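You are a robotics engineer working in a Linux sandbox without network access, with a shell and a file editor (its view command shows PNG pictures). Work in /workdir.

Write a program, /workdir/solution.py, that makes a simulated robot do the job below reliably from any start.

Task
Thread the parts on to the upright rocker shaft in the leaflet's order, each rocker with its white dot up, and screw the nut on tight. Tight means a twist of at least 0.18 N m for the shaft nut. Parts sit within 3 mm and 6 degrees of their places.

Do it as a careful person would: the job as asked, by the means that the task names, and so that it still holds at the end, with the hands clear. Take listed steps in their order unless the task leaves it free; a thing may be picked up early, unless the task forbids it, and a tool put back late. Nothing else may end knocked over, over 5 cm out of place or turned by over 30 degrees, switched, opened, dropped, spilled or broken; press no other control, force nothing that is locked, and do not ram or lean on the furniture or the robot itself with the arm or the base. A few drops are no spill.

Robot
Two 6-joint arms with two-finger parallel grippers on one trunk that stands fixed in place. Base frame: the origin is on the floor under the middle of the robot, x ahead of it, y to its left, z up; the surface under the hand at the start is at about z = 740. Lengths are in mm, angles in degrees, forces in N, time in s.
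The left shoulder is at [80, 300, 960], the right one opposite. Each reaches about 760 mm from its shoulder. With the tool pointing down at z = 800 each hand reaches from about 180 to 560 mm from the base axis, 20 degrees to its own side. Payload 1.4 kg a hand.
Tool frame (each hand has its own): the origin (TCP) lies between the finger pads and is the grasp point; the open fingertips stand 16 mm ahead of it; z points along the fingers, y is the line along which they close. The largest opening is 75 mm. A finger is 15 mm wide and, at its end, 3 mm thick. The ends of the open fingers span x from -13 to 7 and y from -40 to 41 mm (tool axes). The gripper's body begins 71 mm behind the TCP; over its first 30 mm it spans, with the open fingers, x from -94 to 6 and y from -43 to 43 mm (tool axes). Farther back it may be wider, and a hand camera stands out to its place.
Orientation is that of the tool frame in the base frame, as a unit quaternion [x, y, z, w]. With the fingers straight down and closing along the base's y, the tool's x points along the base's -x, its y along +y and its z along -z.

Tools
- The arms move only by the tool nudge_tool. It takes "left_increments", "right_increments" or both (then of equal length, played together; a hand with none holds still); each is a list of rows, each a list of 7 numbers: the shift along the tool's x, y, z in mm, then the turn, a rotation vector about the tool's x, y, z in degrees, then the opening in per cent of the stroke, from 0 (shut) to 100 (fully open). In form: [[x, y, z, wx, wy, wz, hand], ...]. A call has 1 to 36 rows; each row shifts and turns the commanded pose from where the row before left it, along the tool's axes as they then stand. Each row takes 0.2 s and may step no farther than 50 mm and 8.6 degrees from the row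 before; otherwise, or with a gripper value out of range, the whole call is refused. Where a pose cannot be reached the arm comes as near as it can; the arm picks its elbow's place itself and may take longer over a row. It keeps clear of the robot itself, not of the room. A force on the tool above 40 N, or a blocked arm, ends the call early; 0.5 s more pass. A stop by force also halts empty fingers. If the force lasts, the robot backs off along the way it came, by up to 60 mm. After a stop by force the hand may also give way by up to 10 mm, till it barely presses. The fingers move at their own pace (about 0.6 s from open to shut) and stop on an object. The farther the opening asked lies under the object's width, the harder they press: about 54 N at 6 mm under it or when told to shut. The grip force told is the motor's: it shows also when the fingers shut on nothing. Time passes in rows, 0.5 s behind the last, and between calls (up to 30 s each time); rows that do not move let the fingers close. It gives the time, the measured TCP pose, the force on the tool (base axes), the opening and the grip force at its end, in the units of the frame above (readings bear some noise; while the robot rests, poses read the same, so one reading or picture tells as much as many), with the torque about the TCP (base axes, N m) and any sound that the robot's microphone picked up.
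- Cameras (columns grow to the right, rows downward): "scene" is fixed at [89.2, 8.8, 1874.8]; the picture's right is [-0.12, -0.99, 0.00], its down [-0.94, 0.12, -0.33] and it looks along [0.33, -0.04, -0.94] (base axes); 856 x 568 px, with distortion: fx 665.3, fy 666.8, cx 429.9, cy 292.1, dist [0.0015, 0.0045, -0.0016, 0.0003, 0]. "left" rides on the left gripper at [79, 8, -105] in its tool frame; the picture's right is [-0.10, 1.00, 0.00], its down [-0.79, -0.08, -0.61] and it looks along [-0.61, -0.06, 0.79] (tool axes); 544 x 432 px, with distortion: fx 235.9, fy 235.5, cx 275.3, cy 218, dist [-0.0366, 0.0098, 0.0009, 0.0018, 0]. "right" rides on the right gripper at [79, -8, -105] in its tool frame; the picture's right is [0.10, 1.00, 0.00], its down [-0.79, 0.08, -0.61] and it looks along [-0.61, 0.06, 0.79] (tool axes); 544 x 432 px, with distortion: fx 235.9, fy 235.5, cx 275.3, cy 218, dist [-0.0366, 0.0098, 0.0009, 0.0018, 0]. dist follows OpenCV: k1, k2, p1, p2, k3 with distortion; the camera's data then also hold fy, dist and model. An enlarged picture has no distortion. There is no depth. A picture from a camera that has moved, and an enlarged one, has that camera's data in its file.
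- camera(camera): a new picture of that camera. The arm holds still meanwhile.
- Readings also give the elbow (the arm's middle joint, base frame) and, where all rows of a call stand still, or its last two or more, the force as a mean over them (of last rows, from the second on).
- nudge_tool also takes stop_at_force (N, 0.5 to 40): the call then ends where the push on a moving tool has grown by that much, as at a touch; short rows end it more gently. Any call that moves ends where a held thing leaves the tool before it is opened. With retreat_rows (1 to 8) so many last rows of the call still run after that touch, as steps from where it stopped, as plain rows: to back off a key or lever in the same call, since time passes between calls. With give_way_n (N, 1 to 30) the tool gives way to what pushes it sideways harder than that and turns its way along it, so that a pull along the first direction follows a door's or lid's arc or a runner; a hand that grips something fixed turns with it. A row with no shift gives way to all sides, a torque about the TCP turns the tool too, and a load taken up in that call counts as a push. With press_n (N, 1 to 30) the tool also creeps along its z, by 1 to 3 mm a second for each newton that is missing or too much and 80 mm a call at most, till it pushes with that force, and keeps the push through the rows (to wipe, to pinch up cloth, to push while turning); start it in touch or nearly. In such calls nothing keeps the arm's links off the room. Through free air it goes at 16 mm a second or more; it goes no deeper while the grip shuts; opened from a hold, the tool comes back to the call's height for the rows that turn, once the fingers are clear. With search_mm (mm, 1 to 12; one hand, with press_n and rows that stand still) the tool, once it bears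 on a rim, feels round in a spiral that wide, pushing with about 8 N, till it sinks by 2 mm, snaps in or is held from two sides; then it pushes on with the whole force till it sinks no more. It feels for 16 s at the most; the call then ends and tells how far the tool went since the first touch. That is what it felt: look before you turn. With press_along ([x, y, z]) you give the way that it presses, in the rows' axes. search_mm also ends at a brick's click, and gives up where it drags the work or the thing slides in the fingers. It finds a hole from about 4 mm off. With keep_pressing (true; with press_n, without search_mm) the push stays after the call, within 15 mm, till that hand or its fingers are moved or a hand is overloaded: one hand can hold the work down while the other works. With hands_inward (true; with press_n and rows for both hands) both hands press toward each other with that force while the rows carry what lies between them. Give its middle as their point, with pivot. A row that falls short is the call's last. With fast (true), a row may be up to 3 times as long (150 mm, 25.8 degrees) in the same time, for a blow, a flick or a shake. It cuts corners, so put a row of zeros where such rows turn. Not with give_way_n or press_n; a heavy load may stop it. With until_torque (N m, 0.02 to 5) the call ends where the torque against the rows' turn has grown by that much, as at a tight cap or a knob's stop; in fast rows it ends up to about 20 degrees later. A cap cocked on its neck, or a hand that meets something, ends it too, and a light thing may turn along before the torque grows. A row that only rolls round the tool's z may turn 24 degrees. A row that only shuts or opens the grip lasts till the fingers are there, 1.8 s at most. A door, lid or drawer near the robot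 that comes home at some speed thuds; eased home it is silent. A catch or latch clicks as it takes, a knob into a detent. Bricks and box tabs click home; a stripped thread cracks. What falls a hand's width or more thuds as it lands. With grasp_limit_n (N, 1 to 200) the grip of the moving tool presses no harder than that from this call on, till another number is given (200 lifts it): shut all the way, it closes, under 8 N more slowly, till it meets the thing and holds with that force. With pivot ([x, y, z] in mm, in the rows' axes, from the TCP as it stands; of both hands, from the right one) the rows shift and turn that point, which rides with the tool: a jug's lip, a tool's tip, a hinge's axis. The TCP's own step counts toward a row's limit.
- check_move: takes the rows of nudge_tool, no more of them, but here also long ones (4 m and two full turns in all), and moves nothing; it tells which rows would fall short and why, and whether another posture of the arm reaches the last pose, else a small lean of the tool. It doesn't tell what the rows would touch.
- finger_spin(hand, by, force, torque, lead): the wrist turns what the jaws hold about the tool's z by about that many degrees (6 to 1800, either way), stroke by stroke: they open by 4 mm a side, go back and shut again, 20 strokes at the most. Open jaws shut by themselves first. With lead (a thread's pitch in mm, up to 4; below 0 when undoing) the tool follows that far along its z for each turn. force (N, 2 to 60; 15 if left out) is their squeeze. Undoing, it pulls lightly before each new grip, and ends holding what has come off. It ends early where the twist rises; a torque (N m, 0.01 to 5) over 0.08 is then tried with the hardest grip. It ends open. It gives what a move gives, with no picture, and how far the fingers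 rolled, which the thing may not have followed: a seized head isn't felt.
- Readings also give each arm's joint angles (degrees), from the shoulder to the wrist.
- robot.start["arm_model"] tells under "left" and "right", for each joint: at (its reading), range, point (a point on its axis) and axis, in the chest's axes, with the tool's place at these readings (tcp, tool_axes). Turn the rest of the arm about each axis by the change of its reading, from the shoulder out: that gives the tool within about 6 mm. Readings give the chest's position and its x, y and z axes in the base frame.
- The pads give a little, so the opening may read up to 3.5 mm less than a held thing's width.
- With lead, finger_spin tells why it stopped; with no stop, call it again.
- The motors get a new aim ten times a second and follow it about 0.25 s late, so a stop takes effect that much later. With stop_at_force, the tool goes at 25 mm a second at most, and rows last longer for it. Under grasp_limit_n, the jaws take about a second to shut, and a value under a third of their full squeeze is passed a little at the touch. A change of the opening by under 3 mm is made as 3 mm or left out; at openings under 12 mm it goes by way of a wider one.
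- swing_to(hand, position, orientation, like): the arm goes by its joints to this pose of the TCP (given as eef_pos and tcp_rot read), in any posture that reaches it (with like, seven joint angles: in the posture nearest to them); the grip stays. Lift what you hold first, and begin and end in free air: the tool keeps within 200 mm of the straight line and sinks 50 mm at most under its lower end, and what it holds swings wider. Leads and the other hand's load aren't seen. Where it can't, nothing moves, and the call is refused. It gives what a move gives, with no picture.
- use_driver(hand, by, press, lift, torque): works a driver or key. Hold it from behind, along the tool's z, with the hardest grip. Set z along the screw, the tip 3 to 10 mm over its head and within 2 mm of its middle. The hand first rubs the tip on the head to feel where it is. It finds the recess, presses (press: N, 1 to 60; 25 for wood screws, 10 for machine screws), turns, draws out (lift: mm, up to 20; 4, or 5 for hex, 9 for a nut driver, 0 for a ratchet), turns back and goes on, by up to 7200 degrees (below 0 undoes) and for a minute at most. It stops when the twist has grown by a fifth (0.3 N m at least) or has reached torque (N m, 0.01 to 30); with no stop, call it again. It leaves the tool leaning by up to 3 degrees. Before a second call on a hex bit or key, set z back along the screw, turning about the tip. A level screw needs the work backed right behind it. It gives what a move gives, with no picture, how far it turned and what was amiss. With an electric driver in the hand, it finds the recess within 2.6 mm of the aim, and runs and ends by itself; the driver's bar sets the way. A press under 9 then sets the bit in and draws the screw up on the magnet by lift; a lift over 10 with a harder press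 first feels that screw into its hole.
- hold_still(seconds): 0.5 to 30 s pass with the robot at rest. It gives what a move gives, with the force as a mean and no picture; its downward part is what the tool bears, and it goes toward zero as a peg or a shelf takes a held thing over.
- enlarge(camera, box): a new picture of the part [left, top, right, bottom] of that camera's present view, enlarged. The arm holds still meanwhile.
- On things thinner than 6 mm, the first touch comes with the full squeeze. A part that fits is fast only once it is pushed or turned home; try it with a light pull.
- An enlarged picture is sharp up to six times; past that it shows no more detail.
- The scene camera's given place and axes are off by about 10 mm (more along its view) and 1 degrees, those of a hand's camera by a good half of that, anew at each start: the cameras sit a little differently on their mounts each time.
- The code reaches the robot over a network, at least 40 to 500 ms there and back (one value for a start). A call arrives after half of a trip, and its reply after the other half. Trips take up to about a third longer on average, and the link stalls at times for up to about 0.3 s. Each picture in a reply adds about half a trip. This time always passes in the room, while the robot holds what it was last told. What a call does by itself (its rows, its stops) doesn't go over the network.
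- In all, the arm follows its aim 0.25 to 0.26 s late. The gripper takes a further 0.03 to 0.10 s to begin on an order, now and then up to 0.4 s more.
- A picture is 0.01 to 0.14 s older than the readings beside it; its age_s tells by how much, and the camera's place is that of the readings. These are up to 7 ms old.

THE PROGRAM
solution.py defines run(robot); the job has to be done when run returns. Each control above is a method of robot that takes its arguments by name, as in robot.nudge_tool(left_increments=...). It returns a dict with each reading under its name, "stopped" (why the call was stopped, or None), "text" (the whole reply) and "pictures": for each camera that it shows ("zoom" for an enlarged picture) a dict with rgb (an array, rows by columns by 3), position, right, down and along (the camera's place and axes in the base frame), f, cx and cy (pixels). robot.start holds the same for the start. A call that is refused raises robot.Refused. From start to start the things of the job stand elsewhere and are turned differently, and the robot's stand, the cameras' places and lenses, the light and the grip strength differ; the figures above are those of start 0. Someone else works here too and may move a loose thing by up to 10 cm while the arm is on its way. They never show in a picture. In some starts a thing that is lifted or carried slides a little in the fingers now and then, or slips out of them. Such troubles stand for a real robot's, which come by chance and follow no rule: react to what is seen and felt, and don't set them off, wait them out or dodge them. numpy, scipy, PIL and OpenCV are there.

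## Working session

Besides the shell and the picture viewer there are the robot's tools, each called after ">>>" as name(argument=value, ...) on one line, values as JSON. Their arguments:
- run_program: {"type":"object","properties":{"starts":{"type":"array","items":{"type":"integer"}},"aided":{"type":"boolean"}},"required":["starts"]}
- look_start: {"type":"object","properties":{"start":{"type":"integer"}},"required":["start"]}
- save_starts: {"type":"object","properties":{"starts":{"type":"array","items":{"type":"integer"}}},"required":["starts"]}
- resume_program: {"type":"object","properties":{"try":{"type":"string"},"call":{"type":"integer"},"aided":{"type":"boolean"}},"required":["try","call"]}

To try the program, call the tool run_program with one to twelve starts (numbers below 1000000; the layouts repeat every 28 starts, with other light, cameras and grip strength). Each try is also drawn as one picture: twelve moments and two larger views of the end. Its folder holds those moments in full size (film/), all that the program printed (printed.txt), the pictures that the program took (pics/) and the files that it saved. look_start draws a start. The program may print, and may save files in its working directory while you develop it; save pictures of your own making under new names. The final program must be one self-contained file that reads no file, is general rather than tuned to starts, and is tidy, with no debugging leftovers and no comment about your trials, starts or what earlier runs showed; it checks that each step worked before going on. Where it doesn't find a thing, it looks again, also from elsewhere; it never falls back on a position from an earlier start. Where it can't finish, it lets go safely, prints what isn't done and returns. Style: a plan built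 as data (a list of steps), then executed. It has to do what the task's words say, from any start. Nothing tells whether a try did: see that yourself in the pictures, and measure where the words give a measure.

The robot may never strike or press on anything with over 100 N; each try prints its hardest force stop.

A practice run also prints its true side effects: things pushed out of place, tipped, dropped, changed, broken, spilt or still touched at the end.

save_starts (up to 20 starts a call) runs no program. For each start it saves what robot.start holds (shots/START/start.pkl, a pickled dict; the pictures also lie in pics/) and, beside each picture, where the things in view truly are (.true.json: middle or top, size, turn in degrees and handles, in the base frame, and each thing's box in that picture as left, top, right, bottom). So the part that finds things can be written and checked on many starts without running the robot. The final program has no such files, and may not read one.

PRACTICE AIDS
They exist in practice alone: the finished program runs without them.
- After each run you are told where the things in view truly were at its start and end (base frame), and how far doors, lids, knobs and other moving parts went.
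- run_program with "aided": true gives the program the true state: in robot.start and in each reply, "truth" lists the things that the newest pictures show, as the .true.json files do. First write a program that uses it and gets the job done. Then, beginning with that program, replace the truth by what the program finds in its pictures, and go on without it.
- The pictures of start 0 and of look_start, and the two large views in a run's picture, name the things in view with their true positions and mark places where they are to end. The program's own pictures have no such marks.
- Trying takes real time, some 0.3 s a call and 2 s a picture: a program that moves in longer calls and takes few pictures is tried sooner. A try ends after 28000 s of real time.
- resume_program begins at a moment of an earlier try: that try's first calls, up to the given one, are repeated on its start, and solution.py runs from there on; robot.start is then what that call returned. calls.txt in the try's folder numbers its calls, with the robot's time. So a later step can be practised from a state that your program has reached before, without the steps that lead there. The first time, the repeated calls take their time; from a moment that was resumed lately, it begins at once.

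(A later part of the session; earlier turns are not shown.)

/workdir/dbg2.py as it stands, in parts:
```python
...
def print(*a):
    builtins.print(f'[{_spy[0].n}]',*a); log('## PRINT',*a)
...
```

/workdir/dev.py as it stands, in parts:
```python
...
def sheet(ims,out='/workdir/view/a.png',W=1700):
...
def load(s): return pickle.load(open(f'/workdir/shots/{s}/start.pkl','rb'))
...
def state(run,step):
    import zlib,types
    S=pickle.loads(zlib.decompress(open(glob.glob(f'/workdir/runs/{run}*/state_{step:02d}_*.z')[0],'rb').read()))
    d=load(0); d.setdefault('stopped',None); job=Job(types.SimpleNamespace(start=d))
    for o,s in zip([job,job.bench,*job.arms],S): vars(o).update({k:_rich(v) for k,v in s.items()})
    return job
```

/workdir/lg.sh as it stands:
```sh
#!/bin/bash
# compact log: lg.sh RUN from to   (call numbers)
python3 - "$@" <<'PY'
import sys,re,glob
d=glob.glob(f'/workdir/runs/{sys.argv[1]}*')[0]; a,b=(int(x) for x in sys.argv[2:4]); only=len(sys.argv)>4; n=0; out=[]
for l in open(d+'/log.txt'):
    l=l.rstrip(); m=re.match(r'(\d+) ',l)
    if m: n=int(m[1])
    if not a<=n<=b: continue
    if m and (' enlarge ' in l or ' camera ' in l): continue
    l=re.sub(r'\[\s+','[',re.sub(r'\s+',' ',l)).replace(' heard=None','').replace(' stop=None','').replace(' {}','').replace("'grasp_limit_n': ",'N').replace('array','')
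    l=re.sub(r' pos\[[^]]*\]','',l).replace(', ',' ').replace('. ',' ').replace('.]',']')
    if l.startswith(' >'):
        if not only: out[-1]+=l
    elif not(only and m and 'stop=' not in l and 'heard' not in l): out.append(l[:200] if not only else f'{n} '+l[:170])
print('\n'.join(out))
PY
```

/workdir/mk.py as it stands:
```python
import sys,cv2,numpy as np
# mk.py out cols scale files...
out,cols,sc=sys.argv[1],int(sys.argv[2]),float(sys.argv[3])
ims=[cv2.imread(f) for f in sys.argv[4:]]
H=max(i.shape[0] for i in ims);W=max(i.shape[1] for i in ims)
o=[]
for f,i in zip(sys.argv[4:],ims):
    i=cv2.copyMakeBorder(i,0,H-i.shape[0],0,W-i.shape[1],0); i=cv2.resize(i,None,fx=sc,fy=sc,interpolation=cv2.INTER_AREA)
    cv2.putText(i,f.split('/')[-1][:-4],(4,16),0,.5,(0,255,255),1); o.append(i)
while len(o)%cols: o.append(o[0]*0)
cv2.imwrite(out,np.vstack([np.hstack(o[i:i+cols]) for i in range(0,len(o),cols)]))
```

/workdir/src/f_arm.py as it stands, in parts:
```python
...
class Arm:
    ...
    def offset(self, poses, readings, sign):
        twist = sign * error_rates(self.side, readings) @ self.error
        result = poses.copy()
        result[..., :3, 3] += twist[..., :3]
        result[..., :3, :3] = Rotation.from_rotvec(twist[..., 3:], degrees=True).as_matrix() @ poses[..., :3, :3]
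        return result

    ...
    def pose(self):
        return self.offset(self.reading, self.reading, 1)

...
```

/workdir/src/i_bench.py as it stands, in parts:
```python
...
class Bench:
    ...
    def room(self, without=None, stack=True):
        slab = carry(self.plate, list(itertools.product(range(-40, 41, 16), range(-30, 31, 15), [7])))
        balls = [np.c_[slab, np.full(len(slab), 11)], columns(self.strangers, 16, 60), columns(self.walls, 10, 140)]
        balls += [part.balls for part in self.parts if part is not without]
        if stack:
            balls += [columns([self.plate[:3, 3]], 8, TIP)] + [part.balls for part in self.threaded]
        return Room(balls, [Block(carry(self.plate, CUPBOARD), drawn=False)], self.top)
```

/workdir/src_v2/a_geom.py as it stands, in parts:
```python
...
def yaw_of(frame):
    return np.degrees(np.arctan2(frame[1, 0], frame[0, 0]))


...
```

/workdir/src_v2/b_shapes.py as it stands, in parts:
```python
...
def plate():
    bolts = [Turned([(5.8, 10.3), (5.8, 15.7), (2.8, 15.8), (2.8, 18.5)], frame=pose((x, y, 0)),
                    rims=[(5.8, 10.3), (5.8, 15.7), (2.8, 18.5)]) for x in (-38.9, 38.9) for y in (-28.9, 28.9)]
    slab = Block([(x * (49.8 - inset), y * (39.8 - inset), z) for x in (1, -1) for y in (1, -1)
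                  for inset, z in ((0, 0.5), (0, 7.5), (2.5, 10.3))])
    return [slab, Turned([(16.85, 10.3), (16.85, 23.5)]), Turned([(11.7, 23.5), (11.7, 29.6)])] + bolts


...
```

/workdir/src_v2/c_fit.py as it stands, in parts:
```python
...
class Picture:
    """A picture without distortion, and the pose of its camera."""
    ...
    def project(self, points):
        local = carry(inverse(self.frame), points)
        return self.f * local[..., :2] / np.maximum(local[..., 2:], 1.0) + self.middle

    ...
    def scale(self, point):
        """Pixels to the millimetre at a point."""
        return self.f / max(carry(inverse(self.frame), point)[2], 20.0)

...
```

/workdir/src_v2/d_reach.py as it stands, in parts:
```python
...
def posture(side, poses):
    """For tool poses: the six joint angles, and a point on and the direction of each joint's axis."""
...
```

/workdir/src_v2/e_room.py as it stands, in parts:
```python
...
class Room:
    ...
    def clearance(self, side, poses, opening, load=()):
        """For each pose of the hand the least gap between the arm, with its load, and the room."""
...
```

```bash
cd /workdir && ./lg.sh 029_start5 420 482 | cut -c1-230
```

```text
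420 t1002.2 left rows1 g64 {N200} o48.4 gf0.0 F[1.6 1.5 -0.3] T[0.03 -0.01 -0.01]
421 t1009.0 left rows29 g64 o48.4 gf0.1 F[-5.9 -1.2 0.5] T[0.04 0.03 0.05] > come_down miss [-0.7 1.1 0.4 -0.1 0.2 0.1] free 19
# fit d120 come_down q0.83 d [0.1 -0 0.1 -0.1 0 -0.1]
423 t1012.1 left rows6 g64 o48.4 gf0.0 F[-0.7 -0.3 1.9] T[0.01 0.06 0.04] > come_down miss [-0.2 -0.4 0.4 0 -0.2 -0 ] free 38
# fit d121 come_down q0.84 d [-0 1 0.1 -0 0.1 0.1]
425 t1014.5 left rows3 g64 o48.4 gf0.0 F[-0.2 -0.1 1.3] T[0.05 0.06 0.01] > come_down miss [-1.3 -0.1 -0.3 0.1 0.3 0.1] free 40
426 t1016.0 left rows1 g0 {N200} o25.5 gf57.7 F[-4.8 -0.6 0.3] T[0.04 -0.06 0.01]
427 t1018.3 left rows7 g0 o25.5 gf57.3 F[0.0 -1.1 -1.6] T[0.07 -0.02 0.01] > pick miss [1.2 -0.4 2.3 -0 -0.4 0 ] free 32
428 t1025.3 left rows29 g0 o25.5 gf57.8 F[-5.3 6.0 -0.8] T[-0.05 0.0 0.05] > lay_down miss [-0.3 -0.2 1.6 -0 -0 -0.1] free 8
# fit d122 see_load q0.81 d [-0.3 -0.5 1.6 -0.1 -0.1 0.5] yaw 150.7 z 795.2 tilt 0.0 true [(804.0 151.0 0)]
430 t1028.7 left rows6 g0 o25.5 gf58.4 F[-1.8 1.2 1.4] T[-0.07 0.07 0.03] > lay_down miss [-0.7 1.1 -0.9 0 -0.1 -0.1] free 17
431 t1030.4 left rows4 g0 o25.5 gf58.1 F[-0.5 -0.5 2.3] T[-0.06 0.06 0.01] > lay_down miss [-0.8 1 -1.1 0.1 0 0 ] free 17
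432 t1031.8 left rows1 g64 o48.4 gf0.1 F[-2.9 0.6 1.9] T[-0.05 0.05 0.06]
433 t1034.4 left rows8 g64 o48.4 gf0.1 F[0.2 0.2 -1.3] T[-0.02 0.01 0.0] > lay_down miss [-1.1 -0.2 -1.9 -0.2 0.3 0.1] free 15
434 t1042.7 left rows36 g64 o48.4 gf0.1 F[1.3 -0.1 -2.1] T[0.09 0.04 0.05]
435 t1044.3 left rows3 g64 o48.4 gf0.1 F[0.7 -1.8 -1.9] T[0.03 0.0 0.02] > park miss [-0.9 0.7 0.9 -0 0.4 -0 ] free 14
## lump [430 4] ('pedestal' ([427 1]) 150 0)
## choice take pedestal [427 1] 150 left (98 40 8) m16.0 (13.7 -27.4 11.6 40.0 0.0) cpu0.3
438 t1048.7 left rows1 g64 {N200} o48.4 gf0.1 F[-0.9 -1.1 -2.3] T[0.04 0.0 0.0]
439 t1057.1 left rows36 g64 o48.4 gf0.0 F[-7.2 3.6 0.4] T[0.04 -0.04 0.05]
440 t1058.8 left rows4 g64 o48.4 gf0.0 F[-4.5 2.4 0.8] T[0.08 -0.05 -0.03]
# extra {'the left forearm leant on something up to 6 N': ''} > come_down miss [-1 1.1 -1.7 0.4 0.4 0.1] free 18
# fit d123 come_down q0.82 d [0.7 1.8 0.1 -0.1 0.1 0.2]
442 t1061.9 left rows6 g64 o48.4 gf0.1 F[-1.8 -3.2 4.9] T[0.13 -0.19 0.02]
# extra {'the left forearm leant on something up to 15 N': ''} > come_down miss [-12.8 14.1 -16.2 2.1 4.2 0.6] free 33
# fit d124 come_down q0.86 d [-0.2 1.4 -0.4 -0 0.1 0 ]
444 t1064.9 left rows4 g64 o48.4 gf0.0 F[-0.8 0.2 0.0] T[-0.03 -0.06 -0.01] stop=stopped in row 4 (left hand): the arm was blocked; the commanded pose is now the measured one
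# extra {'the left forearm leant on something up to 12 N': '' 'stops so far': 1 'stopped in row 4 (left hand)': 'the arm was blocked; the commanded pose is now the measured one'} > come_down miss [-5.9 16 -10.8 1.7 3 1.3] free 33
## PRINT thread on a pedestal: the left hand was stopped: stopped in row 4 (left hand): the arm was blocked; the commanded pose is now the measured one
445 t1066.2 left rows1 g78 o58.5 gf0.0 F[1.4 -1.4 -0.4] T[0.01 -0.02 0.01]
# extra {'stops so far': 1}
446 t1069.0 left rows8 g78 o58.5 gf0.0 F[-0.6 -0.9 -2.6] T[0.07 -0.05 0.03]
# extra {'stops so far': 1} > withdraw miss [0.4 -2.5 1 -0.2 -0.6 -0.1] free 33
447 t1077.4 left rows36 g78 o58.5 gf0.0 F[-0.7 0.2 -1.9] T[0.05 -0.03 -0.02]
# extra {'stops so far': 1} > park miss [1.1 1.5 3.5 0.3 0.2 0 ] free 16
448 t1078.5 right rows1 g77 o57.9 gf0.2 F[-1.0 0.0 -0.4] T[0.0 0.02 -0.03]
# extra {'stops so far': 1}
# best d125 find_on_shaft q0.31 [542.3 44.4 913.5] yaw -74.3 tilt 0.4
# best d126 find_on_shaft q0.24 [552.3 46.5 925.6] yaw -74.9 tilt 0.2
## stack pedestal None truth [('inl' 777.0 -89.0 0) ('sha' 793.0 -89.0 0) ('exh' 809.0 -88.0 0) ('spa' 826.0 170.0 0) ('inl' 843.0 -88.0 0) ('sha' 859.0 -88.0 0) ('exh' 875.0 -87.0 0) ('spa' 892.0 76.
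## lump [430 4] ('pedestal' ([427 1]) 150 0)
## choice take pedestal [427 1] 150 left (98 40 8) m11.7 (13.7 -27.4 11.6 40.0 0.0) cpu0.3
453 t1086.1 left rows1 g64 {N200} o48.4 gf0.0 F[0.8 0.4 -2.0] T[0.02 0.03 0.0]
# extra {'stops so far': 1}
454 t1094.4 left rows36 g64 o48.4 gf0.1 F[-6.4 2.4 1.5] T[0.06 -0.05 0.02]
# extra {'stops so far': 1}
455 t1095.9 left rows3 g64 o48.4 gf0.0 F[-5.1 1.6 1.1] T[-0.01 0.0 0.03]
# extra {'stops so far': 1} > come_down miss [-0.2 -0.1 0.4 -0.2 0.4 -0.3] free 19
# fit d127 come_down q0.82 d [0.3 1.4 0.2 -0.1 0 0.2]
457 t1099.3 left rows6 g64 o48.4 gf0.1 F[-8.5 1.4 3.9] T[-0.05 -0.26 0.09]
# extra {'the left forearm leant on something up to 11 N': '' 'stops so far': 1} > come_down miss [-7.7 11.4 -10.8 1.6 3.1 0.9] free 33
# fit d128 come_down q0.86 d [-0.1 1.1 -0.4 0 0.1 -0 ]
459 t1102.2 left rows4 g64 o48.4 gf0.1 F[0.2 -0.2 0.3] T[0.0 -0.04 -0.03] stop=stopped in row 4 (left hand): the arm was blocked; the commanded pose is now the measured one
# extra {'the left forearm leant on something up to 11 N': '' 'stops so far': 2 'stopped in row 4 (left hand)': 'the arm was blocked; the commanded pose is now the measured one'} > come_down miss [-6.8 16 -11.5 1.8 3.2 1.2] free 3
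## PRINT thread on a pedestal: the left hand was stopped: stopped in row 4 (left hand): the arm was blocked; the commanded pose is now the measured one
460 t1103.6 left rows1 g78 o58.5 gf0.0 F[-2.4 0.6 0.3] T[0.01 -0.02 0.02]
# extra {'stops so far': 2}
461 t1106.3 left rows8 g78 o58.5 gf0.1 F[1.2 -1.2 -1.8] T[0.05 -0.01 0.01]
# extra {'stops so far': 2} > withdraw miss [-0.8 -1.6 1.9 -0 -0.2 -0.1] free 33
462 t1114.6 left rows36 g78 o58.5 gf0.0 F[1.0 0.5 -2.6] T[0.07 -0.02 -0.01]
# extra {'stops so far': 2}
463 t1116.7 left rows5 g78 o58.5 gf0.2 F[0.4 -1.4 -4.0] T[0.06 -0.07 0.01]
# extra {'stops so far': 2} > park miss [0.6 -0 4.4 0.5 0.3 -0.1] free 16
464 t1118.1 right rows1 g91 o68.0 gf0.1 F[0.1 -0.5 -0.2] T[0.0 0.05 0.01]
# extra {'stops so far': 2}
# best d129 find_on_shaft q0.33 [541.9 44.8 913.5] yaw -73.6 tilt 0.5
# best d130 find_on_shaft q0.26 [547.7 46.4 933.6] yaw -72.6 tilt 0.2
## stack pedestal None truth [('inl' 777.0 -89.0 0) ('sha' 793.0 -89.0 0) ('exh' 809.0 -88.0 0) ('spa' 826.0 170.0 0) ('inl' 843.0 -88.0 0) ('sha' 859.0 -88.0 0) ('exh' 875.0 -87.0 0) ('spa' 892.0 76.
## lump [430 4] ('pedestal' ([427 1]) 150 0)
## choice take pedestal [427 1] 150 left (98 40 8) m8.6 (13.7 -27.4 11.6 40.0 0.0) cpu0.2
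469 t1125.4 left rows1 g64 {N200} o48.4 gf0.1 F[1.3 0.0 -1.5] T[0.02 -0.02 0.02]
# extra {'stops so far': 2}
470 t1133.7 left rows36 g64 o48.4 gf0.0 F[-5.1 2.5 -0.7] T[0.02 -0.03 0.03]
# extra {'stops so far': 2}
471 t1135.7 left rows5 g64 o48.4 gf0.1 F[-4.3 2.9 0.8] T[0.03 0.04 0.0]
# extra {'stops so far': 2} > come_down miss [-0.8 1.3 -3.4 0.6 0.7 0.1] free 19
# fit d131 come_down q0.81 d [-1.2 -0.7 0.2 -0 0 -0.1]
473 t1138.8 left rows6 g64 o48.4 gf0.0 F[-0.3 -0.8 2.2] T[-0.02 -0.05 0.04]
# extra {'the left forearm leant on something up to 12 N': '' 'stops so far': 2} > come_down miss [-1.9 7.5 -4.4 0.6 1.7 0.8] free 33
# fit d132 come_down q0.58 d [1.2 1.9 -0.7 -0.1 0.1 0.3]
475 t1141.4 left rows3 g64 o48.4 gf0.0 F[-3.0 -0.4 2.9] T[-0.01 -0.1 0.02]
# extra {'the left forearm leant on something up to 6 N': '' 'stops so far': 2} > come_down miss [0.9 8.2 -5.8 0.5 1.2 1.1] free 33
476 t1142.8 left rows2 g64 o48.4 gf0.2 F[-4.8 -0.8 4.4] T[0.0 -0.15 0.01]
# extra {'the left forearm leant on something up to 5 N': '' 'stops so far': 2} > come_down miss [1.4 8.6 -5.5 0.7 0.8 0.8] free 33
477 t1144.2 left rows2 g64 o48.4 gf0.0 F[-2.6 -2.9 3.0] T[-0.02 -0.09 0.0]
# extra {'the left forearm leant on something up to 6 N': '' 'stops so far': 2} > come_down miss [2 7.5 -3.7 0.4 0.7 0.7] free 33
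478 t1145.6 left rows2 g64 o48.4 gf0.1 F[-1.2 -2.9 2.4] T[-0.07 -0.09 0.0]
# extra {'the left forearm leant on something up to 7 N': '' 'stops so far': 2} > come_down miss [2.1 7.6 -3.7 0.5 0.7 1 ] free 33
479 t1147.0 left rows2 g64 o48.4 gf0.1 F[-1.7 -3.7 1.9] T[-0.05 -0.1 -0.01]
# extra {'the left forearm leant on something up to 8 N': '' 'stops so far': 2} > come_down miss [0.8 7.8 -2.7 0.6 0.9 0.8] free 33
480 t1148.3 left rows2 g64 o48.4 gf0.0 F[-2.4 -4.3 2.4] T[-0.11 -0.13 0.03]
# extra {'the left forearm leant on something up to 8 N': '' 'stops so far': 2} > come_down miss [0.8 7.5 -2.7 0.5 0.8 0.8] free 33
## PRINT thread on a pedestal: the left hand does not get to its place
481 t1149.5 left rows1 g78 o58.5 gf0.0 F[-3.6 -3.4 3.2] T[-0.1 -0.16 0.03]
# extra {'the left forearm leant on something up to 8 N': '' 'stops so far': 2}
482 t1152.2 left rows9 g78 o58.5 gf0.0 F[2.9 -2.7 -3.6] T[0.14 0.26 -0.01]
# extra {'the left forearm leant on something up to 18 N': '' 'stops so far': 2} > withdraw miss [19.2 -19.1 20.8 -3.9 -6 -0.7] free 33
```

```bash
cd /workdir && ls runs/029_start5/film runs/029_start5/pics | tail -30; cat > t41.py <<'E'
from dev import *
st,rec=pickle.load(open('runs/029_start5/rec.pkl','rb'))
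job=state('029_start5',22); arm=job.arms[0]
for n,h,kw,o in rec:
    if n in (440,442,444,455,457,471,473,479):
        R=pose(o['left_eef_pos'],Rotation.from_quat(o['left_tcp_rot']).as_matrix()); P=arm.offset(R,R,1); a,j,ax=posture(1,P)
        print(n,a.round(),'elbow',j[2].round(),'knuckle',j[3].round(),'wrist',j[4].round(),'tcp',P[:3,3].round(),'clr',job.bench.room().clearance(1,P[None],48).round(1))
print(job.bench.plate[:3,3])
E
python3 t41.py
```

```text
509_scene.json
509_scene.png
510_zoom.json
510_zoom.png
511_scene.json
511_scene.png
512_zoom.json
512_zoom.png
516_zoom.json
516_zoom.png
518_zoom.json
518_zoom.png
530_scene.json
530_scene.png
531_zoom.json
531_zoom.png
532_scene.json
532_scene.png
533_zoom.json
533_zoom.png
541_scene.json
541_scene.png
542_zoom.json
542_zoom.png
543_scene.json
543_scene.png
551_scene.json
551_scene.png
552_zoom.json
552_zoom.png
440 [ 29.  47.  79.  48.  50. -80.] elbow [ 244.  196. 1141.] knuckle [ 449.   80. 1049.] wrist [456.  76. 975.] tcp [430.   7. 820.] clr [13.]
442 [ 30.  49.  80.  39.  51. -80.] elbow [ 250.  190. 1133.] knuckle [ 447.   76. 1023.] wrist [459.  69. 950.] tcp [443.  -5. 796.] clr [5.6]
444 [ 30.  52.  81.  37.  50. -80.] elbow [ 255.  185. 1124.] knuckle [ 445.   74. 1001.] wrist [456.  67. 928.] tcp [436.  -5. 774.] clr [11.]
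455 [ 30.  46.  79.  47.  51. -79.] elbow [ 244.  196. 1142.] knuckle [ 448.   80. 1047.] wrist [455.  76. 974.] tcp [430.   8. 818.] clr [11.6]
457 [ 30.  49.  81.  40.  51. -80.] elbow [ 251.  189. 1132.] knuckle [ 446.   77. 1018.] wrist [457.  70. 945.] tcp [437.  -2. 790.] clr [10.4]
471 [ 29.  46.  79.  47.  50. -80.] elbow [ 243.  197. 1143.] knuckle [ 448.   81. 1050.] wrist [456.  77. 977.] tcp [430.   7. 822.] clr [14.1]
473 [ 30.  50.  81.  40.  51. -80.] elbow [ 252.  188. 1130.] knuckle [ 445.   75. 1013.] wrist [454.  69. 940.] tcp [430.   0. 784.] clr [8.7]
479 [ 30.  52.  82.  38.  50. -80.] elbow [ 258.  185. 1122.] knuckle [446.  76. 994.] wrist [454.  71. 921.] tcp [429.   2. 766.] clr [14.7]
[547.55  47.56 740.  ]
```

View /workdir/runs/029_start5/film.png

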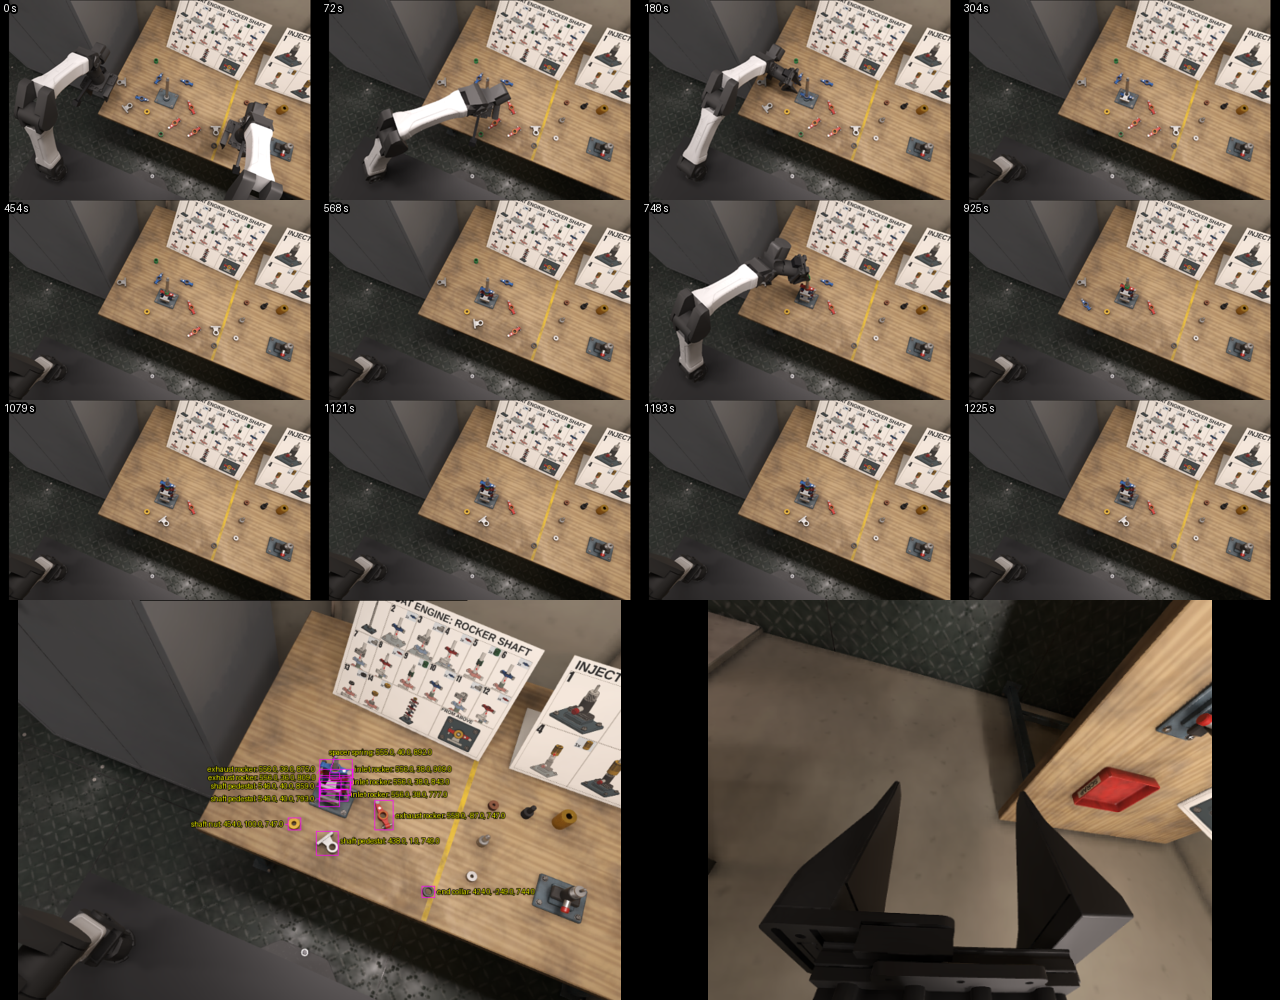

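```bash
cd /workdir && ls runs/029_start5/film; cat > t42.py <<'E'
from dev import *
ims=[]
for s in (2,):
    d=load(s); d.setdefault('stopped',None); pic=Picture(d['pictures']['scene'])
    for side,n in ((1,'left'),(-1,'right')):
        R=pose(d[n+'_eef_pos'],Rotation.from_quat(d[n+'_tcp_rot']).as_matrix()); a,j,ax=posture(side,R)
        k=4; im=cv2.resize((255*(pic.rgb[:,:,::-1]/255.)**.45).astype(np.uint8),None,fx=k,fy=k,interpolation=cv2.INTER_CUBIC)
        for p in j[2:5]:
            u=pic.project(p)*k; cv2.circle(im,tuple(u.astype(int)),4,(0,255,0),-1); cv2.circle(im,tuple(u.astype(int)),int(48*pic.scale(p)*k),(0,255,0),1)
        for t in range(-100,101,20):
            u=pic.project(j[4]+t*ax[4])*k; cv2.circle(im,tuple(u.astype(int)),2,(0,0,255),-1)
        c=(pic.project(j[3])*k).astype(int); ims.append(im[max(c[1]-380,0):c[1]+380,max(c[0]-380,0):c[0]+380])
sheet(ims)
E
python3 t42.py; python3 mk.py view/b.png 2 1 runs/029_start5/film/*0072* runs/029_start5/film/*0748* 2>/dev/null
```

```text
00_0s.png
01_72s.png
02_180s.png
03_304s.png
04_454s.png
05_568s.png
06_748s.png
07_925s.png
08_1079s.png
09_1121s.png
10_1193s.png
11_1225s.png
```

View /workdir/view/a.png

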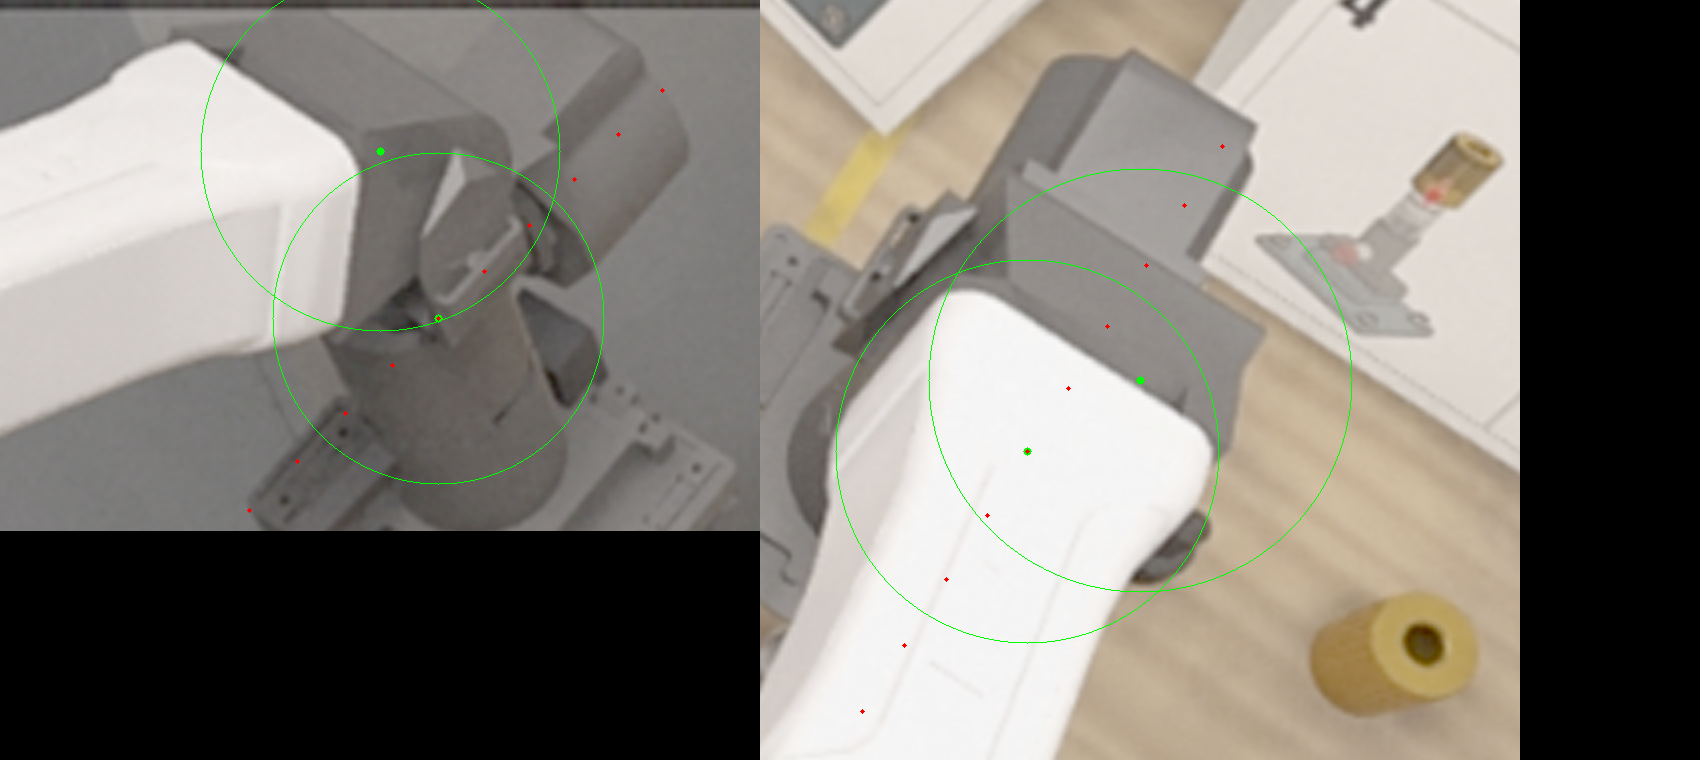

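```bash
cd /workdir && python3 - <<'E'
import cv2,numpy as np
o=[]
for f,b in (('01_72s',(0.45,0.35,0.75,0.75)),('06_748s',(0.35,0.12,0.7,0.55)),('02_180s',(0.35,0.12,0.7,0.55))):
    im=cv2.imread(f'runs/029_start5/film/{f}.png'); H,W=im.shape[:2]; c=im[int(b[1]*H):int(b[3]*H),int(b[0]*W):int(b[2]*W)]
    c=(255*(c/255.)**.5).astype(np.uint8); o.append(cv2.resize(c,(520,440),interpolation=cv2.INTER_CUBIC))
cv2.imwrite('view/a.png',np.hstack(o))
E
./lg.sh 029_start23 353 362 | grep -v "^[0-9]" | cut -c1-250;  ./lg.sh 029_start4 1 712 o | grep -v "# fit\|## stack\|# best\|# extra {'stops\|## lump" | cut -c1-200 | head -80
```

```text
# fit d106 see_load q0.60 d [0.7 0.8 0.3 1 -1.6 1.3] yaw -129.9 z 908.5 tilt 2.1 true [(915.0 -130.0 1)]
# fit d107 see_shaft q0.56 d [-0.1 -0.3 -0.2 -0 -0 0 ]
# best d108 find_on_shaft q0.81 [369.5 -344.9 901 ] yaw -132.1 tilt 0.7
# best d109 find_on_shaft q0.74 [369.6 -342 907.6] yaw -132.1 tilt 0.6
## stack blue inlet rocker None truth [('inl' 777.0 -134.0 0) ('sha' 793.0 -135.0 0) ('exh' 809.0 -132.0 0) ('spa' 826.0 -77.0 0) ('inl' 843.0 -132.0 0) ('sha' 859.0 -132.0 0) ('exh' 875.0 -131.0 0) (
## lump [60 -562] None
2 ## STEP 1 find the shaft at call 2
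22 ## STEP 2 calibrate the arms at call 22
24 ## mount 0.97 [3.22 4.7 1.53 0.04 -0.24 0.16]
27 ## mount 0.99 [3.19 4.84 1.48 0.07 -0.23 0.19]
35 ## mount 0.98 [-7.39 1.35 -2.48 0.11 -0.04 -0.07]
38 ## mount 0.98 [-7.39 1.35 -2.48 0.11 -0.04 -0.07]
44 ## STEP 3 make room round the shaft at call 44
60 ## STEP 4 thread on a blue inlet rocker at call 60
62 ## choice take blue inlet rocker [492 234] -83 left (8 35 8) m15.4 (12.3 -82.7 -82.7 60.0 0.0) cpu0.6
67 ## PRINT thread on a blue inlet rocker: the blue inlet rocker is not where it lay
76 ## choice take blue inlet rocker [513 299] -80 left (0 45 0) m15.0 (12.1 -90.7 -90.7 60.0 0.0) cpu0.5
107 ## STEP 5 set the blue inlet rocker in its place at call 107
107 ## STEP 6 thread on a pedestal at call 107
108 ## choice take pedestal [433 -36] -102 left (82 30 8) m10.0 (8.2 -8.3 -8.3 60.0 0.0) cpu0.3
138 ## STEP 7 set the pedestal in its place at call 138
138 ## STEP 8 thread on a red exhaust rocker at call 138
139 ## choice take red exhaust rocker [569 -183] 126 right (180 35 0) m17.6 (14.0 62.1 90.1 60.0 0.0) cpu0.4
150 150 t307.9 right rows6 g0 o0.0 gf44.1 F[0.1 0.5 -0.3] T[-0.01 0.03 0.01] stop=stopped in row 5 (right hand): the held thing left the tool; the commanded pose is now the m
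150 # extra {'stopped in row 5 (right hand)': 'the held thing left the tool; the commanded pose is now the measured one'}
150 ## PRINT thread on a red exhaust rocker: the right hand was stopped: stopped in row 5 (right hand): the held thing left the tool; the commanded pose is now the measured o
159 ## choice take red exhaust rocker [564 -185] 126 right (180 45 0) m15.8 (15.0 90.1 90.1 60.0 0.0) cpu0.4
189 ## STEP 9 set the red exhaust rocker in its place at call 189
189 ## STEP 10 thread on a spring at call 189
191 ## choice take spring [565 230] -8 left (0 30 0) m19.5 (15.0 -61.9 -61.9 60.0 0.0) cpu0.1
216 ## STEP 11 set the spring in its place at call 216
216 ## STEP 12 thread on a blue inlet rocker at call 216
218 ## choice take blue inlet rocker [498 1] -90 right (172 35 8) m17.6 (14.6 71.3 82.9 60.0 0.0) cpu0.4
249 ## STEP 13 set the blue inlet rocker in its place at call 249
249 ## STEP 14 thread on a pedestal at call 249
251 ## choice take pedestal [341 223] -58 left (90 30 0) m18.8 (15.0 1.3 1.3 60.0 0.0) cpu0.2
280 ## STEP 15 set the pedestal in its place at call 280
280 ## STEP 16 thread on a red exhaust rocker at call 280
282 ## choice lay red exhaust rocker [468 -197] 75 right (0 30 0) m4.6 (([492 -66]) 0) cpu3.4
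300 ## choice take red exhaust rocker [492 -64] 0 left (0 30 0) m18.5 (14.3 -69.5 -88.3 60.0 0.0) cpu0.4
334 ## STEP 17 set the red exhaust rocker in its place at call 334
334 ## STEP 18 thread on a spring at call 334
335 ## choice take spring [235 311] 4 right (75 40 0) m17.3 (15.0 18.1 18.1 60.0 0.0) cpu0.1
367 ## STEP 19 set the spring in its place at call 367
367 ## STEP 20 thread on a blue inlet rocker at call 367
368 ## choice lay blue inlet rocker [546 102] -171 left (204 20 24) m0.7 (([412 -102]) 120) cpu3.5
369 ## PRINT thread on a blue inlet rocker: there is no free way for the left hand
374 ## choice lay blue inlet rocker [546 102] -171 left (204 20 24) m0.5 (([422 -48]) 120) cpu3.6
383 ## PRINT thread on a blue inlet rocker: there is no free way for the left hand
384 ## PRINT withdraw: there is no free way for the left hand
399 ## choice take blue inlet rocker [330 244] 61 left (0 30 0) m17.7 (14.3 -69.0 -87.5 60.0 0.0) cpu0.3
428 ## STEP 21 set the blue inlet rocker in its place at call 428
428 ## STEP 22 thread on a pedestal at call 428
429 ## choice lay pedestal [525 34] 101 right (-82 30 8) m4.7 (([358 -116]) 150) cpu3.5
447 ## choice take pedestal [360 -114] 150 left (90 25 0) m17.7 (14.3 -8.7 2.9 25.0 0.0) cpu0.3
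448 ## PRINT thread on a pedestal: there is no free way for the left hand
453 ## choice take pedestal [360 -114] 150 left (90 40 0) m17.0 (15.0 2.9 2.9 40.0 0.0) cpu0.3
454 ## PRINT thread on a pedestal: there is no free way for the left hand
459 ## choice take pedestal [360 -114] 150 left (90 25 0) m12.9 (14.3 -8.7 2.9 25.0 0.0) cpu0.3
460 ## PRINT thread on a pedestal: there is no free way for the left hand
465 ## choice take pedestal [360 -114] 150 left (90 40 0) m12.4 (15.0 2.9 2.9 40.0 0.0) cpu0.3
493 ## STEP 23 set the pedestal in its place at call 493
493 ## STEP 24 thread on a red exhaust rocker at call 493
494 ## choice lay red exhaust rocker [271 108] 19 left (204 15 24) m2.7 (([420 -48]) 150) cpu3.9
512 ## choice take red exhaust rocker [422 -48] 150 right (172 35 8) m16.8 (14.5 72.9 85.3 35.0 0.0) cpu0.4
523 # extra {'the right forearm leant on something up to 4 N': ''}
524 # extra {'the right forearm leant on something up to 4 N': ''}
525 # extra {'the right forearm leant on something up to 4 N': ''}
538 ## PRINT thread on a red exhaust rocker: the shaft is not to be made out
545 ## STEP 25 set the red exhaust rocker in its place at call 545
545 ## STEP 26 thread on a collar at call 545
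546 ## choice take collar [335 -14] -3 left (315 30 0) m19.5 (15.0 -61.9 -61.9 30.0 0.0) cpu0.1
571 ## STEP 27 set the collar in its place at call 571
571 ## STEP 28 start the nut on its thread at call 571
594 ## PRINT start the nut on its thread: no nut is to be seen
623 ## PRINT start the nut on its thread: no nut is to be seen
651 ## PRINT start the nut on its thread: no nut is to be seen
679 ## PRINT start the nut on its thread: no nut is to be seen
708 ## PRINT start the nut on its thread: no nut is to be seen
712 ## PRINT Not done: start the nut on its thread screw the nut on tight
712 ## PRINT cpu 268
```

View /workdir/view/a.png

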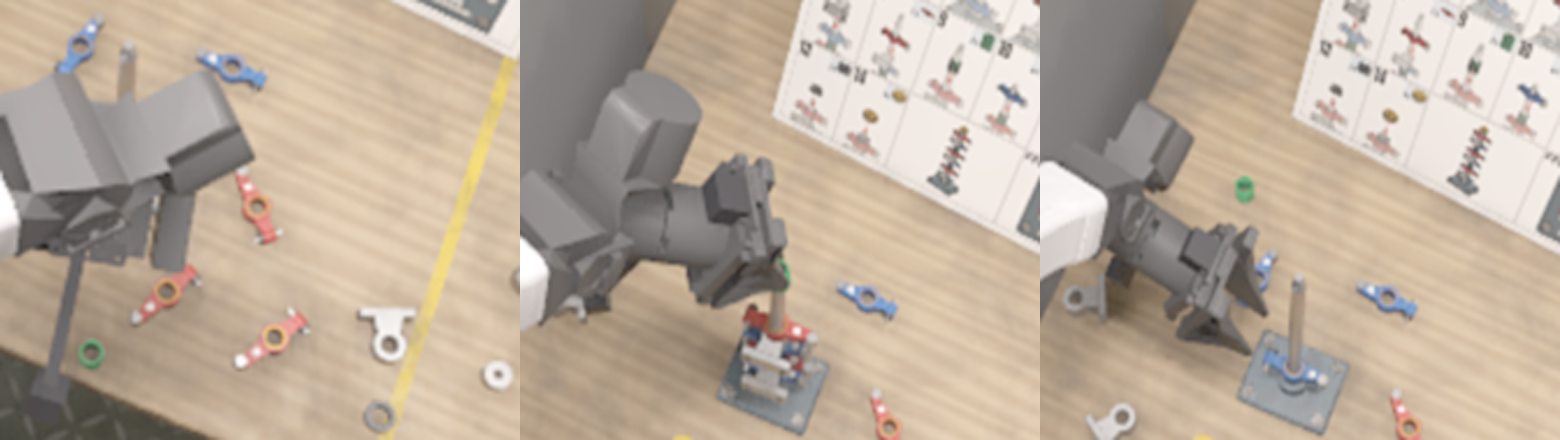

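```bash
cd /workdir && grep "find_on_shaft\|## stack" runs/029_start23/log.txt | cut -c1-90 | head -24; grep -m3 "find_plate" runs/029_start23/log.txt; python3 - <<'E'
from dev import *
j=state('029_start23',20); print(j.bench.plate[:3,3],yaw_of(j.bench.plate))
E
ls runs/029_start23/d00[1-3]*; python3 mk.py view/a.png 3 0.7 runs/029_start23/d001* runs/029_start23/d108* runs/029_start23/d109*; ./lg.sh 029_start4 517 545 | grep -v "stops so" | cut -c1-220
```

```text
# best d010 find_on_shaft q0.31 [ 371.4 -341.8  768.4] yaw 81.4 tilt 0.3
# best d011 find_on_shaft q0.29 [ 369.5 -350.1  838.8] yaw 88.2 tilt 0.1
## stack blue inlet rocker None truth []
# best d022 find_on_shaft q0.75 [ 369.8 -345.8  769.8] yaw -134.9 tilt 0.6
## stack blue inlet rocker [-1.4 -0. ] truth [('inl', 777.0, -134.0, 0)]
# best d033 find_on_shaft q0.75 [ 370.  -346.   784.1] yaw -135.2 tilt 2.3
## stack pedestal [-0.5 -0.3] truth [('inl', 777.0, -134.0, 0), ('sha', 793.0, -135.0, 3)]
# best d044 find_on_shaft q0.82 [ 370.  -346.1  801.9] yaw -132.7 tilt 0.5
## stack red exhaust rocker [-0.4  2.2] truth [('inl', 777.0, -134.0, 0), ('sha', 793.0, -
# best d051 find_on_shaft q0.93 [ 370.1 -345.4  816.1] yaw -136.5 tilt 0.8
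## stack spring [-1.9 -1.6] truth [('inl', 777.0, -134.0, 0), ('sha', 793.0, -135.0, 0), (
# best d062 find_on_shaft q0.75 [ 369.8 -345.7  835.6] yaw -132.2 tilt 0.7
## stack blue inlet rocker [-1.8  2.7] truth [('inl', 777.0, -134.0, 0), ('sha', 793.0, -1
# best d073 find_on_shaft q0.75 [ 369.8 -345.4  849.4] yaw -132.9 tilt 1.3
## stack pedestal [-2.7  2.1] truth [('inl', 777.0, -134.0, 0), ('sha', 793.0, -135.0, 0),
# best d087 find_on_shaft q0.84 [ 369.9 -345.   867.3] yaw -131.4 tilt 0.6
## stack red exhaust rocker [-3.7  3.6] truth [('inl', 777.0, -134.0, 0), ('sha', 793.0, -
# best d094 find_on_shaft q0.94 [ 370.2 -344.9  881.8] yaw -132.8 tilt 0.8
## stack spring [-3.4  2.1] truth [('inl', 777.0, -134.0, 0), ('sha', 793.0, -135.0, 0), (
# best d108 find_on_shaft q0.81 [ 369.5 -344.9  901. ] yaw -132.1 tilt 0.7
# best d109 find_on_shaft q0.74 [ 369.6 -342.   907.6] yaw -132.1 tilt 0.6
## stack blue inlet rocker None truth [('inl', 777.0, -134.0, 0), ('sha', 793.0, -135.0, 0
# best d110 find_on_shaft q0.81 [ 369.5 -344.9  901. ] yaw -132.1 tilt 0.7
# best d111 find_on_shaft q0.74 [ 369.6 -342.   907.6] yaw -132.0 tilt 0.6
# fit d001 find_plate q0.74 d [-0.1 -0.7 -1.5  0.1  0.6 -0.1] 
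[ 369.83 -346.27  740.  ] -134.93136054945242
runs/029_start23/d001_find_plate.jpg
runs/029_start23/d002_calibrate.jpg
runs/029_start23/d003_calibrate.jpg
517 t1043.3 right rows6 g64 o48.1 gf0.0 F[0.3 0.8 1.9] T[0.0 0.09 0.04] > come_down miss [-1.1 -2 -0.6 -0.3 0.1 -0.1] free 37
# fit d145 come_down q0.77 d [-0.3 0 0.4 -0.1 0 0.1]
519 t1045.1 right rows3 g64 o48.1 gf0.0 F[-3.2 -3.4 3.4] T[0.05 0.05 0.01] > come_down miss [-0.4 0.1 -3.4 -0.1 0.1 0.1] free 37
520 t1046.2 right rows2 g64 o48.1 gf0.1 F[-0.8 -1.7 2.6] T[0.01 0.07 -0.02] > come_down miss [-2.6 -1 -2.7 -0.5 0.6 -0.1] free 37
521 t1047.3 right rows2 g64 o48.1 gf0.1 F[-2.1 -2.9 2.0] T[0.05 0.03 0.0] > come_down miss [-2.3 -0.9 -2.8 -0.4 0.6 0.2] free 37
522 t1048.5 right rows2 g64 o48.1 gf0.0 F[-2.8 -2.6 2.5] T[0.03 -0.03 -0.01] > come_down miss [-2.3 -0.9 -2.8 -0.4 0.6 0.2] free 37
523 t1049.6 right rows2 g64 o48.1 gf0.2 F[-3.3 -4.3 2.0] T[0.04 -0.04 0.01]
# extra {'the right forearm leant on something up to 4 N': ''} > come_down miss [-2.4 -0.7 -3 -0.3 0.3 0.1] free 37
524 t1050.7 right rows2 g64 o48.1 gf0.1 F[1.0 -0.6 2.9] T[0.01 -0.02 0.02]
# extra {'the right forearm leant on something up to 4 N': ''} > come_down miss [-3 -1.5 -2.6 -0.5 0.6 0 ] free 37
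525 t1051.8 right rows1 g0 {N200} o23.7 gf58.1 F[0.3 -0.4 3.4] T[0.0 0.07 0.0]
# extra {'the right forearm leant on something up to 4 N': ''}
526 t1053.9 right rows7 g0 o23.7 gf58.2 F[0.5 0.1 -1.7] T[0.03 -0.04 -0.03] > pick miss [3.5 3.2 7.7 1 -1.5 -0.3] free 38
527 t1058.9 right rows20 g0 o23.7 gf57.7 F[-5.6 -6.1 -4.3] T[0.01 -0.02 -0.05] > mount miss [1.3 0.2 7.7 1.1 -0.7 0 ] free 13
# fit d146 see_load q0.81 d [-0.4 -1 -0.4 -0 0.3 2.7] yaw -96.4 z 987.7 tilt 1.5 true [(995.0 -95.0 1)]
# fit d147 see_shaft q0.35 d [-1.1 0.8 0.4 0.1 -0 0.1]
529 t1061.0 right rows2 g0 o23.7 gf57.9 F[5.4 4.4 1.0] T[-0.05 0.02 -0.01] > aim_at_tip miss [0.8 0.7 8 1.1 -1 -0.2] free 19
# fit d148 see_load q0.80 d [-0.1 -0.2 0.1 0 0.2 0 ] yaw -96.3 z 973.3 tilt 1.5 true [(979.0 -95.0 1)]
# fit d149 see_shaft q0.31 d [-0.6 0.9 0.7 0 0 0 ]
531 t1063.1 right rows2 g0 o23.7 gf57.7 F[-0.3 0.1 -1.4] T[0.03 0.0 0.02] > aim_at_tip miss [1.4 0 1.9 0.4 -0.4 0 ] free 21
532 t1065.1 right rows6 g0 o23.7 gf57.9 F[4.3 4.2 1.8] T[0.03 0.04 0.03] > sink miss [0.7 -0.4 1.4 0.1 -0.2 -0 ] free 23
533 t1067.2 right rows7 g0 o23.7 gf58.2 F[4.5 3.7 0.6] T[-0.02 0.05 -0.03] > sink miss [-0.3 -0.3 0.9 0.2 -0.1 0 ] free 27
534 t1068.5 right rows3 g0 o23.7 gf58.1 F[-4.0 -2.7 -1.1] T[0.02 -0.05 -0.03] > swing miss [-1.2 0.6 1.2 0.1 0.5 0.3] free 28
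535 t1069.6 right rows2 g0 o23.7 gf58.3 F[-4.0 -3.6 -2.2] T[0.02 -0.05 -0.04] > sink miss [-1.2 0.6 1.2 0.1 0.5 0.3] free 28
# fit d150 see_load q0.77 d [-0 -0.1 0.1 -0 -0 0.2] yaw -86.9 z 936.9 tilt 0.5 true [(944.0 -86.0 1)]
# fit d151 see_shaft q0.30 d [1 -0.3 -0.3 0 0.1 0 ]
537 t1071.6 right rows2 g0 o23.7 gf58.2 F[-3.7 -2.2 -2.7] T[0.02 -0.04 -0.05] > sink miss [-0.2 -0.1 1 0.3 0.4 0 ] free 28
# fit d152 see_load q0.76 d [-0 -0.1 0 -0.2 -0.1 -0.1] yaw -86.9 z 936.0 tilt 0.6 true [(943.0 -86.0 1)]
# fit d153 see_shaft q0.29 d [1.3 -0.2 -0.3 0 0 0 ]
## PRINT thread on a red exhaust rocker: the shaft is not to be made out
539 t1073.6 left rows1 g77 o57.7 gf0.0 F[0.7 -2.0 -1.7] T[0.02 0.02 0.04]
540 t1074.7 right rows1 g64 o47.4 gf0.1 F[-3.9 -3.8 -1.8] T[-0.02 -0.01 -0.05]
541 t1077.0 right rows8 g64 o47.4 gf0.1 F[0.0 0.1 -2.0] T[-0.02 -0.04 -0.08] > withdraw miss [-1.8 -1.1 -1.5 -0.3 0.1 -0 ] free 22
542 t1085.0 right rows36 g64 o47.4 gf0.0 F[2.7 -1.9 3.2] T[0.03 0.02 -0.05]
543 t1086.7 right rows5 g64 o47.4 gf0.1 F[0.5 -1.8 1.3] T[-0.05 -0.04 0.07] > park miss [-1.2 -1 2.6 -0.4 0.6 0.2] free 17
# best d154 find_on_shaft q0.83 [405.9 85 933.9] yaw -86.5 tilt 0.0
## stack red exhaust rocker [1.4 4.6] truth [('inl' 777.0 -90.0 0) ('sha' 793.0 -90.0 0) ('exh' 809.0 -90.0 0) ('spa' 826.0 -32.0 0) ('inl' 843.0 -87.0 0) ('sha' 859.0 -88.0 0) ('exh' 875.0 -87.0 0) (
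## STEP 25 set the red exhaust rocker in its place at call 545
## STEP 26 thread on a collar at call 545
```

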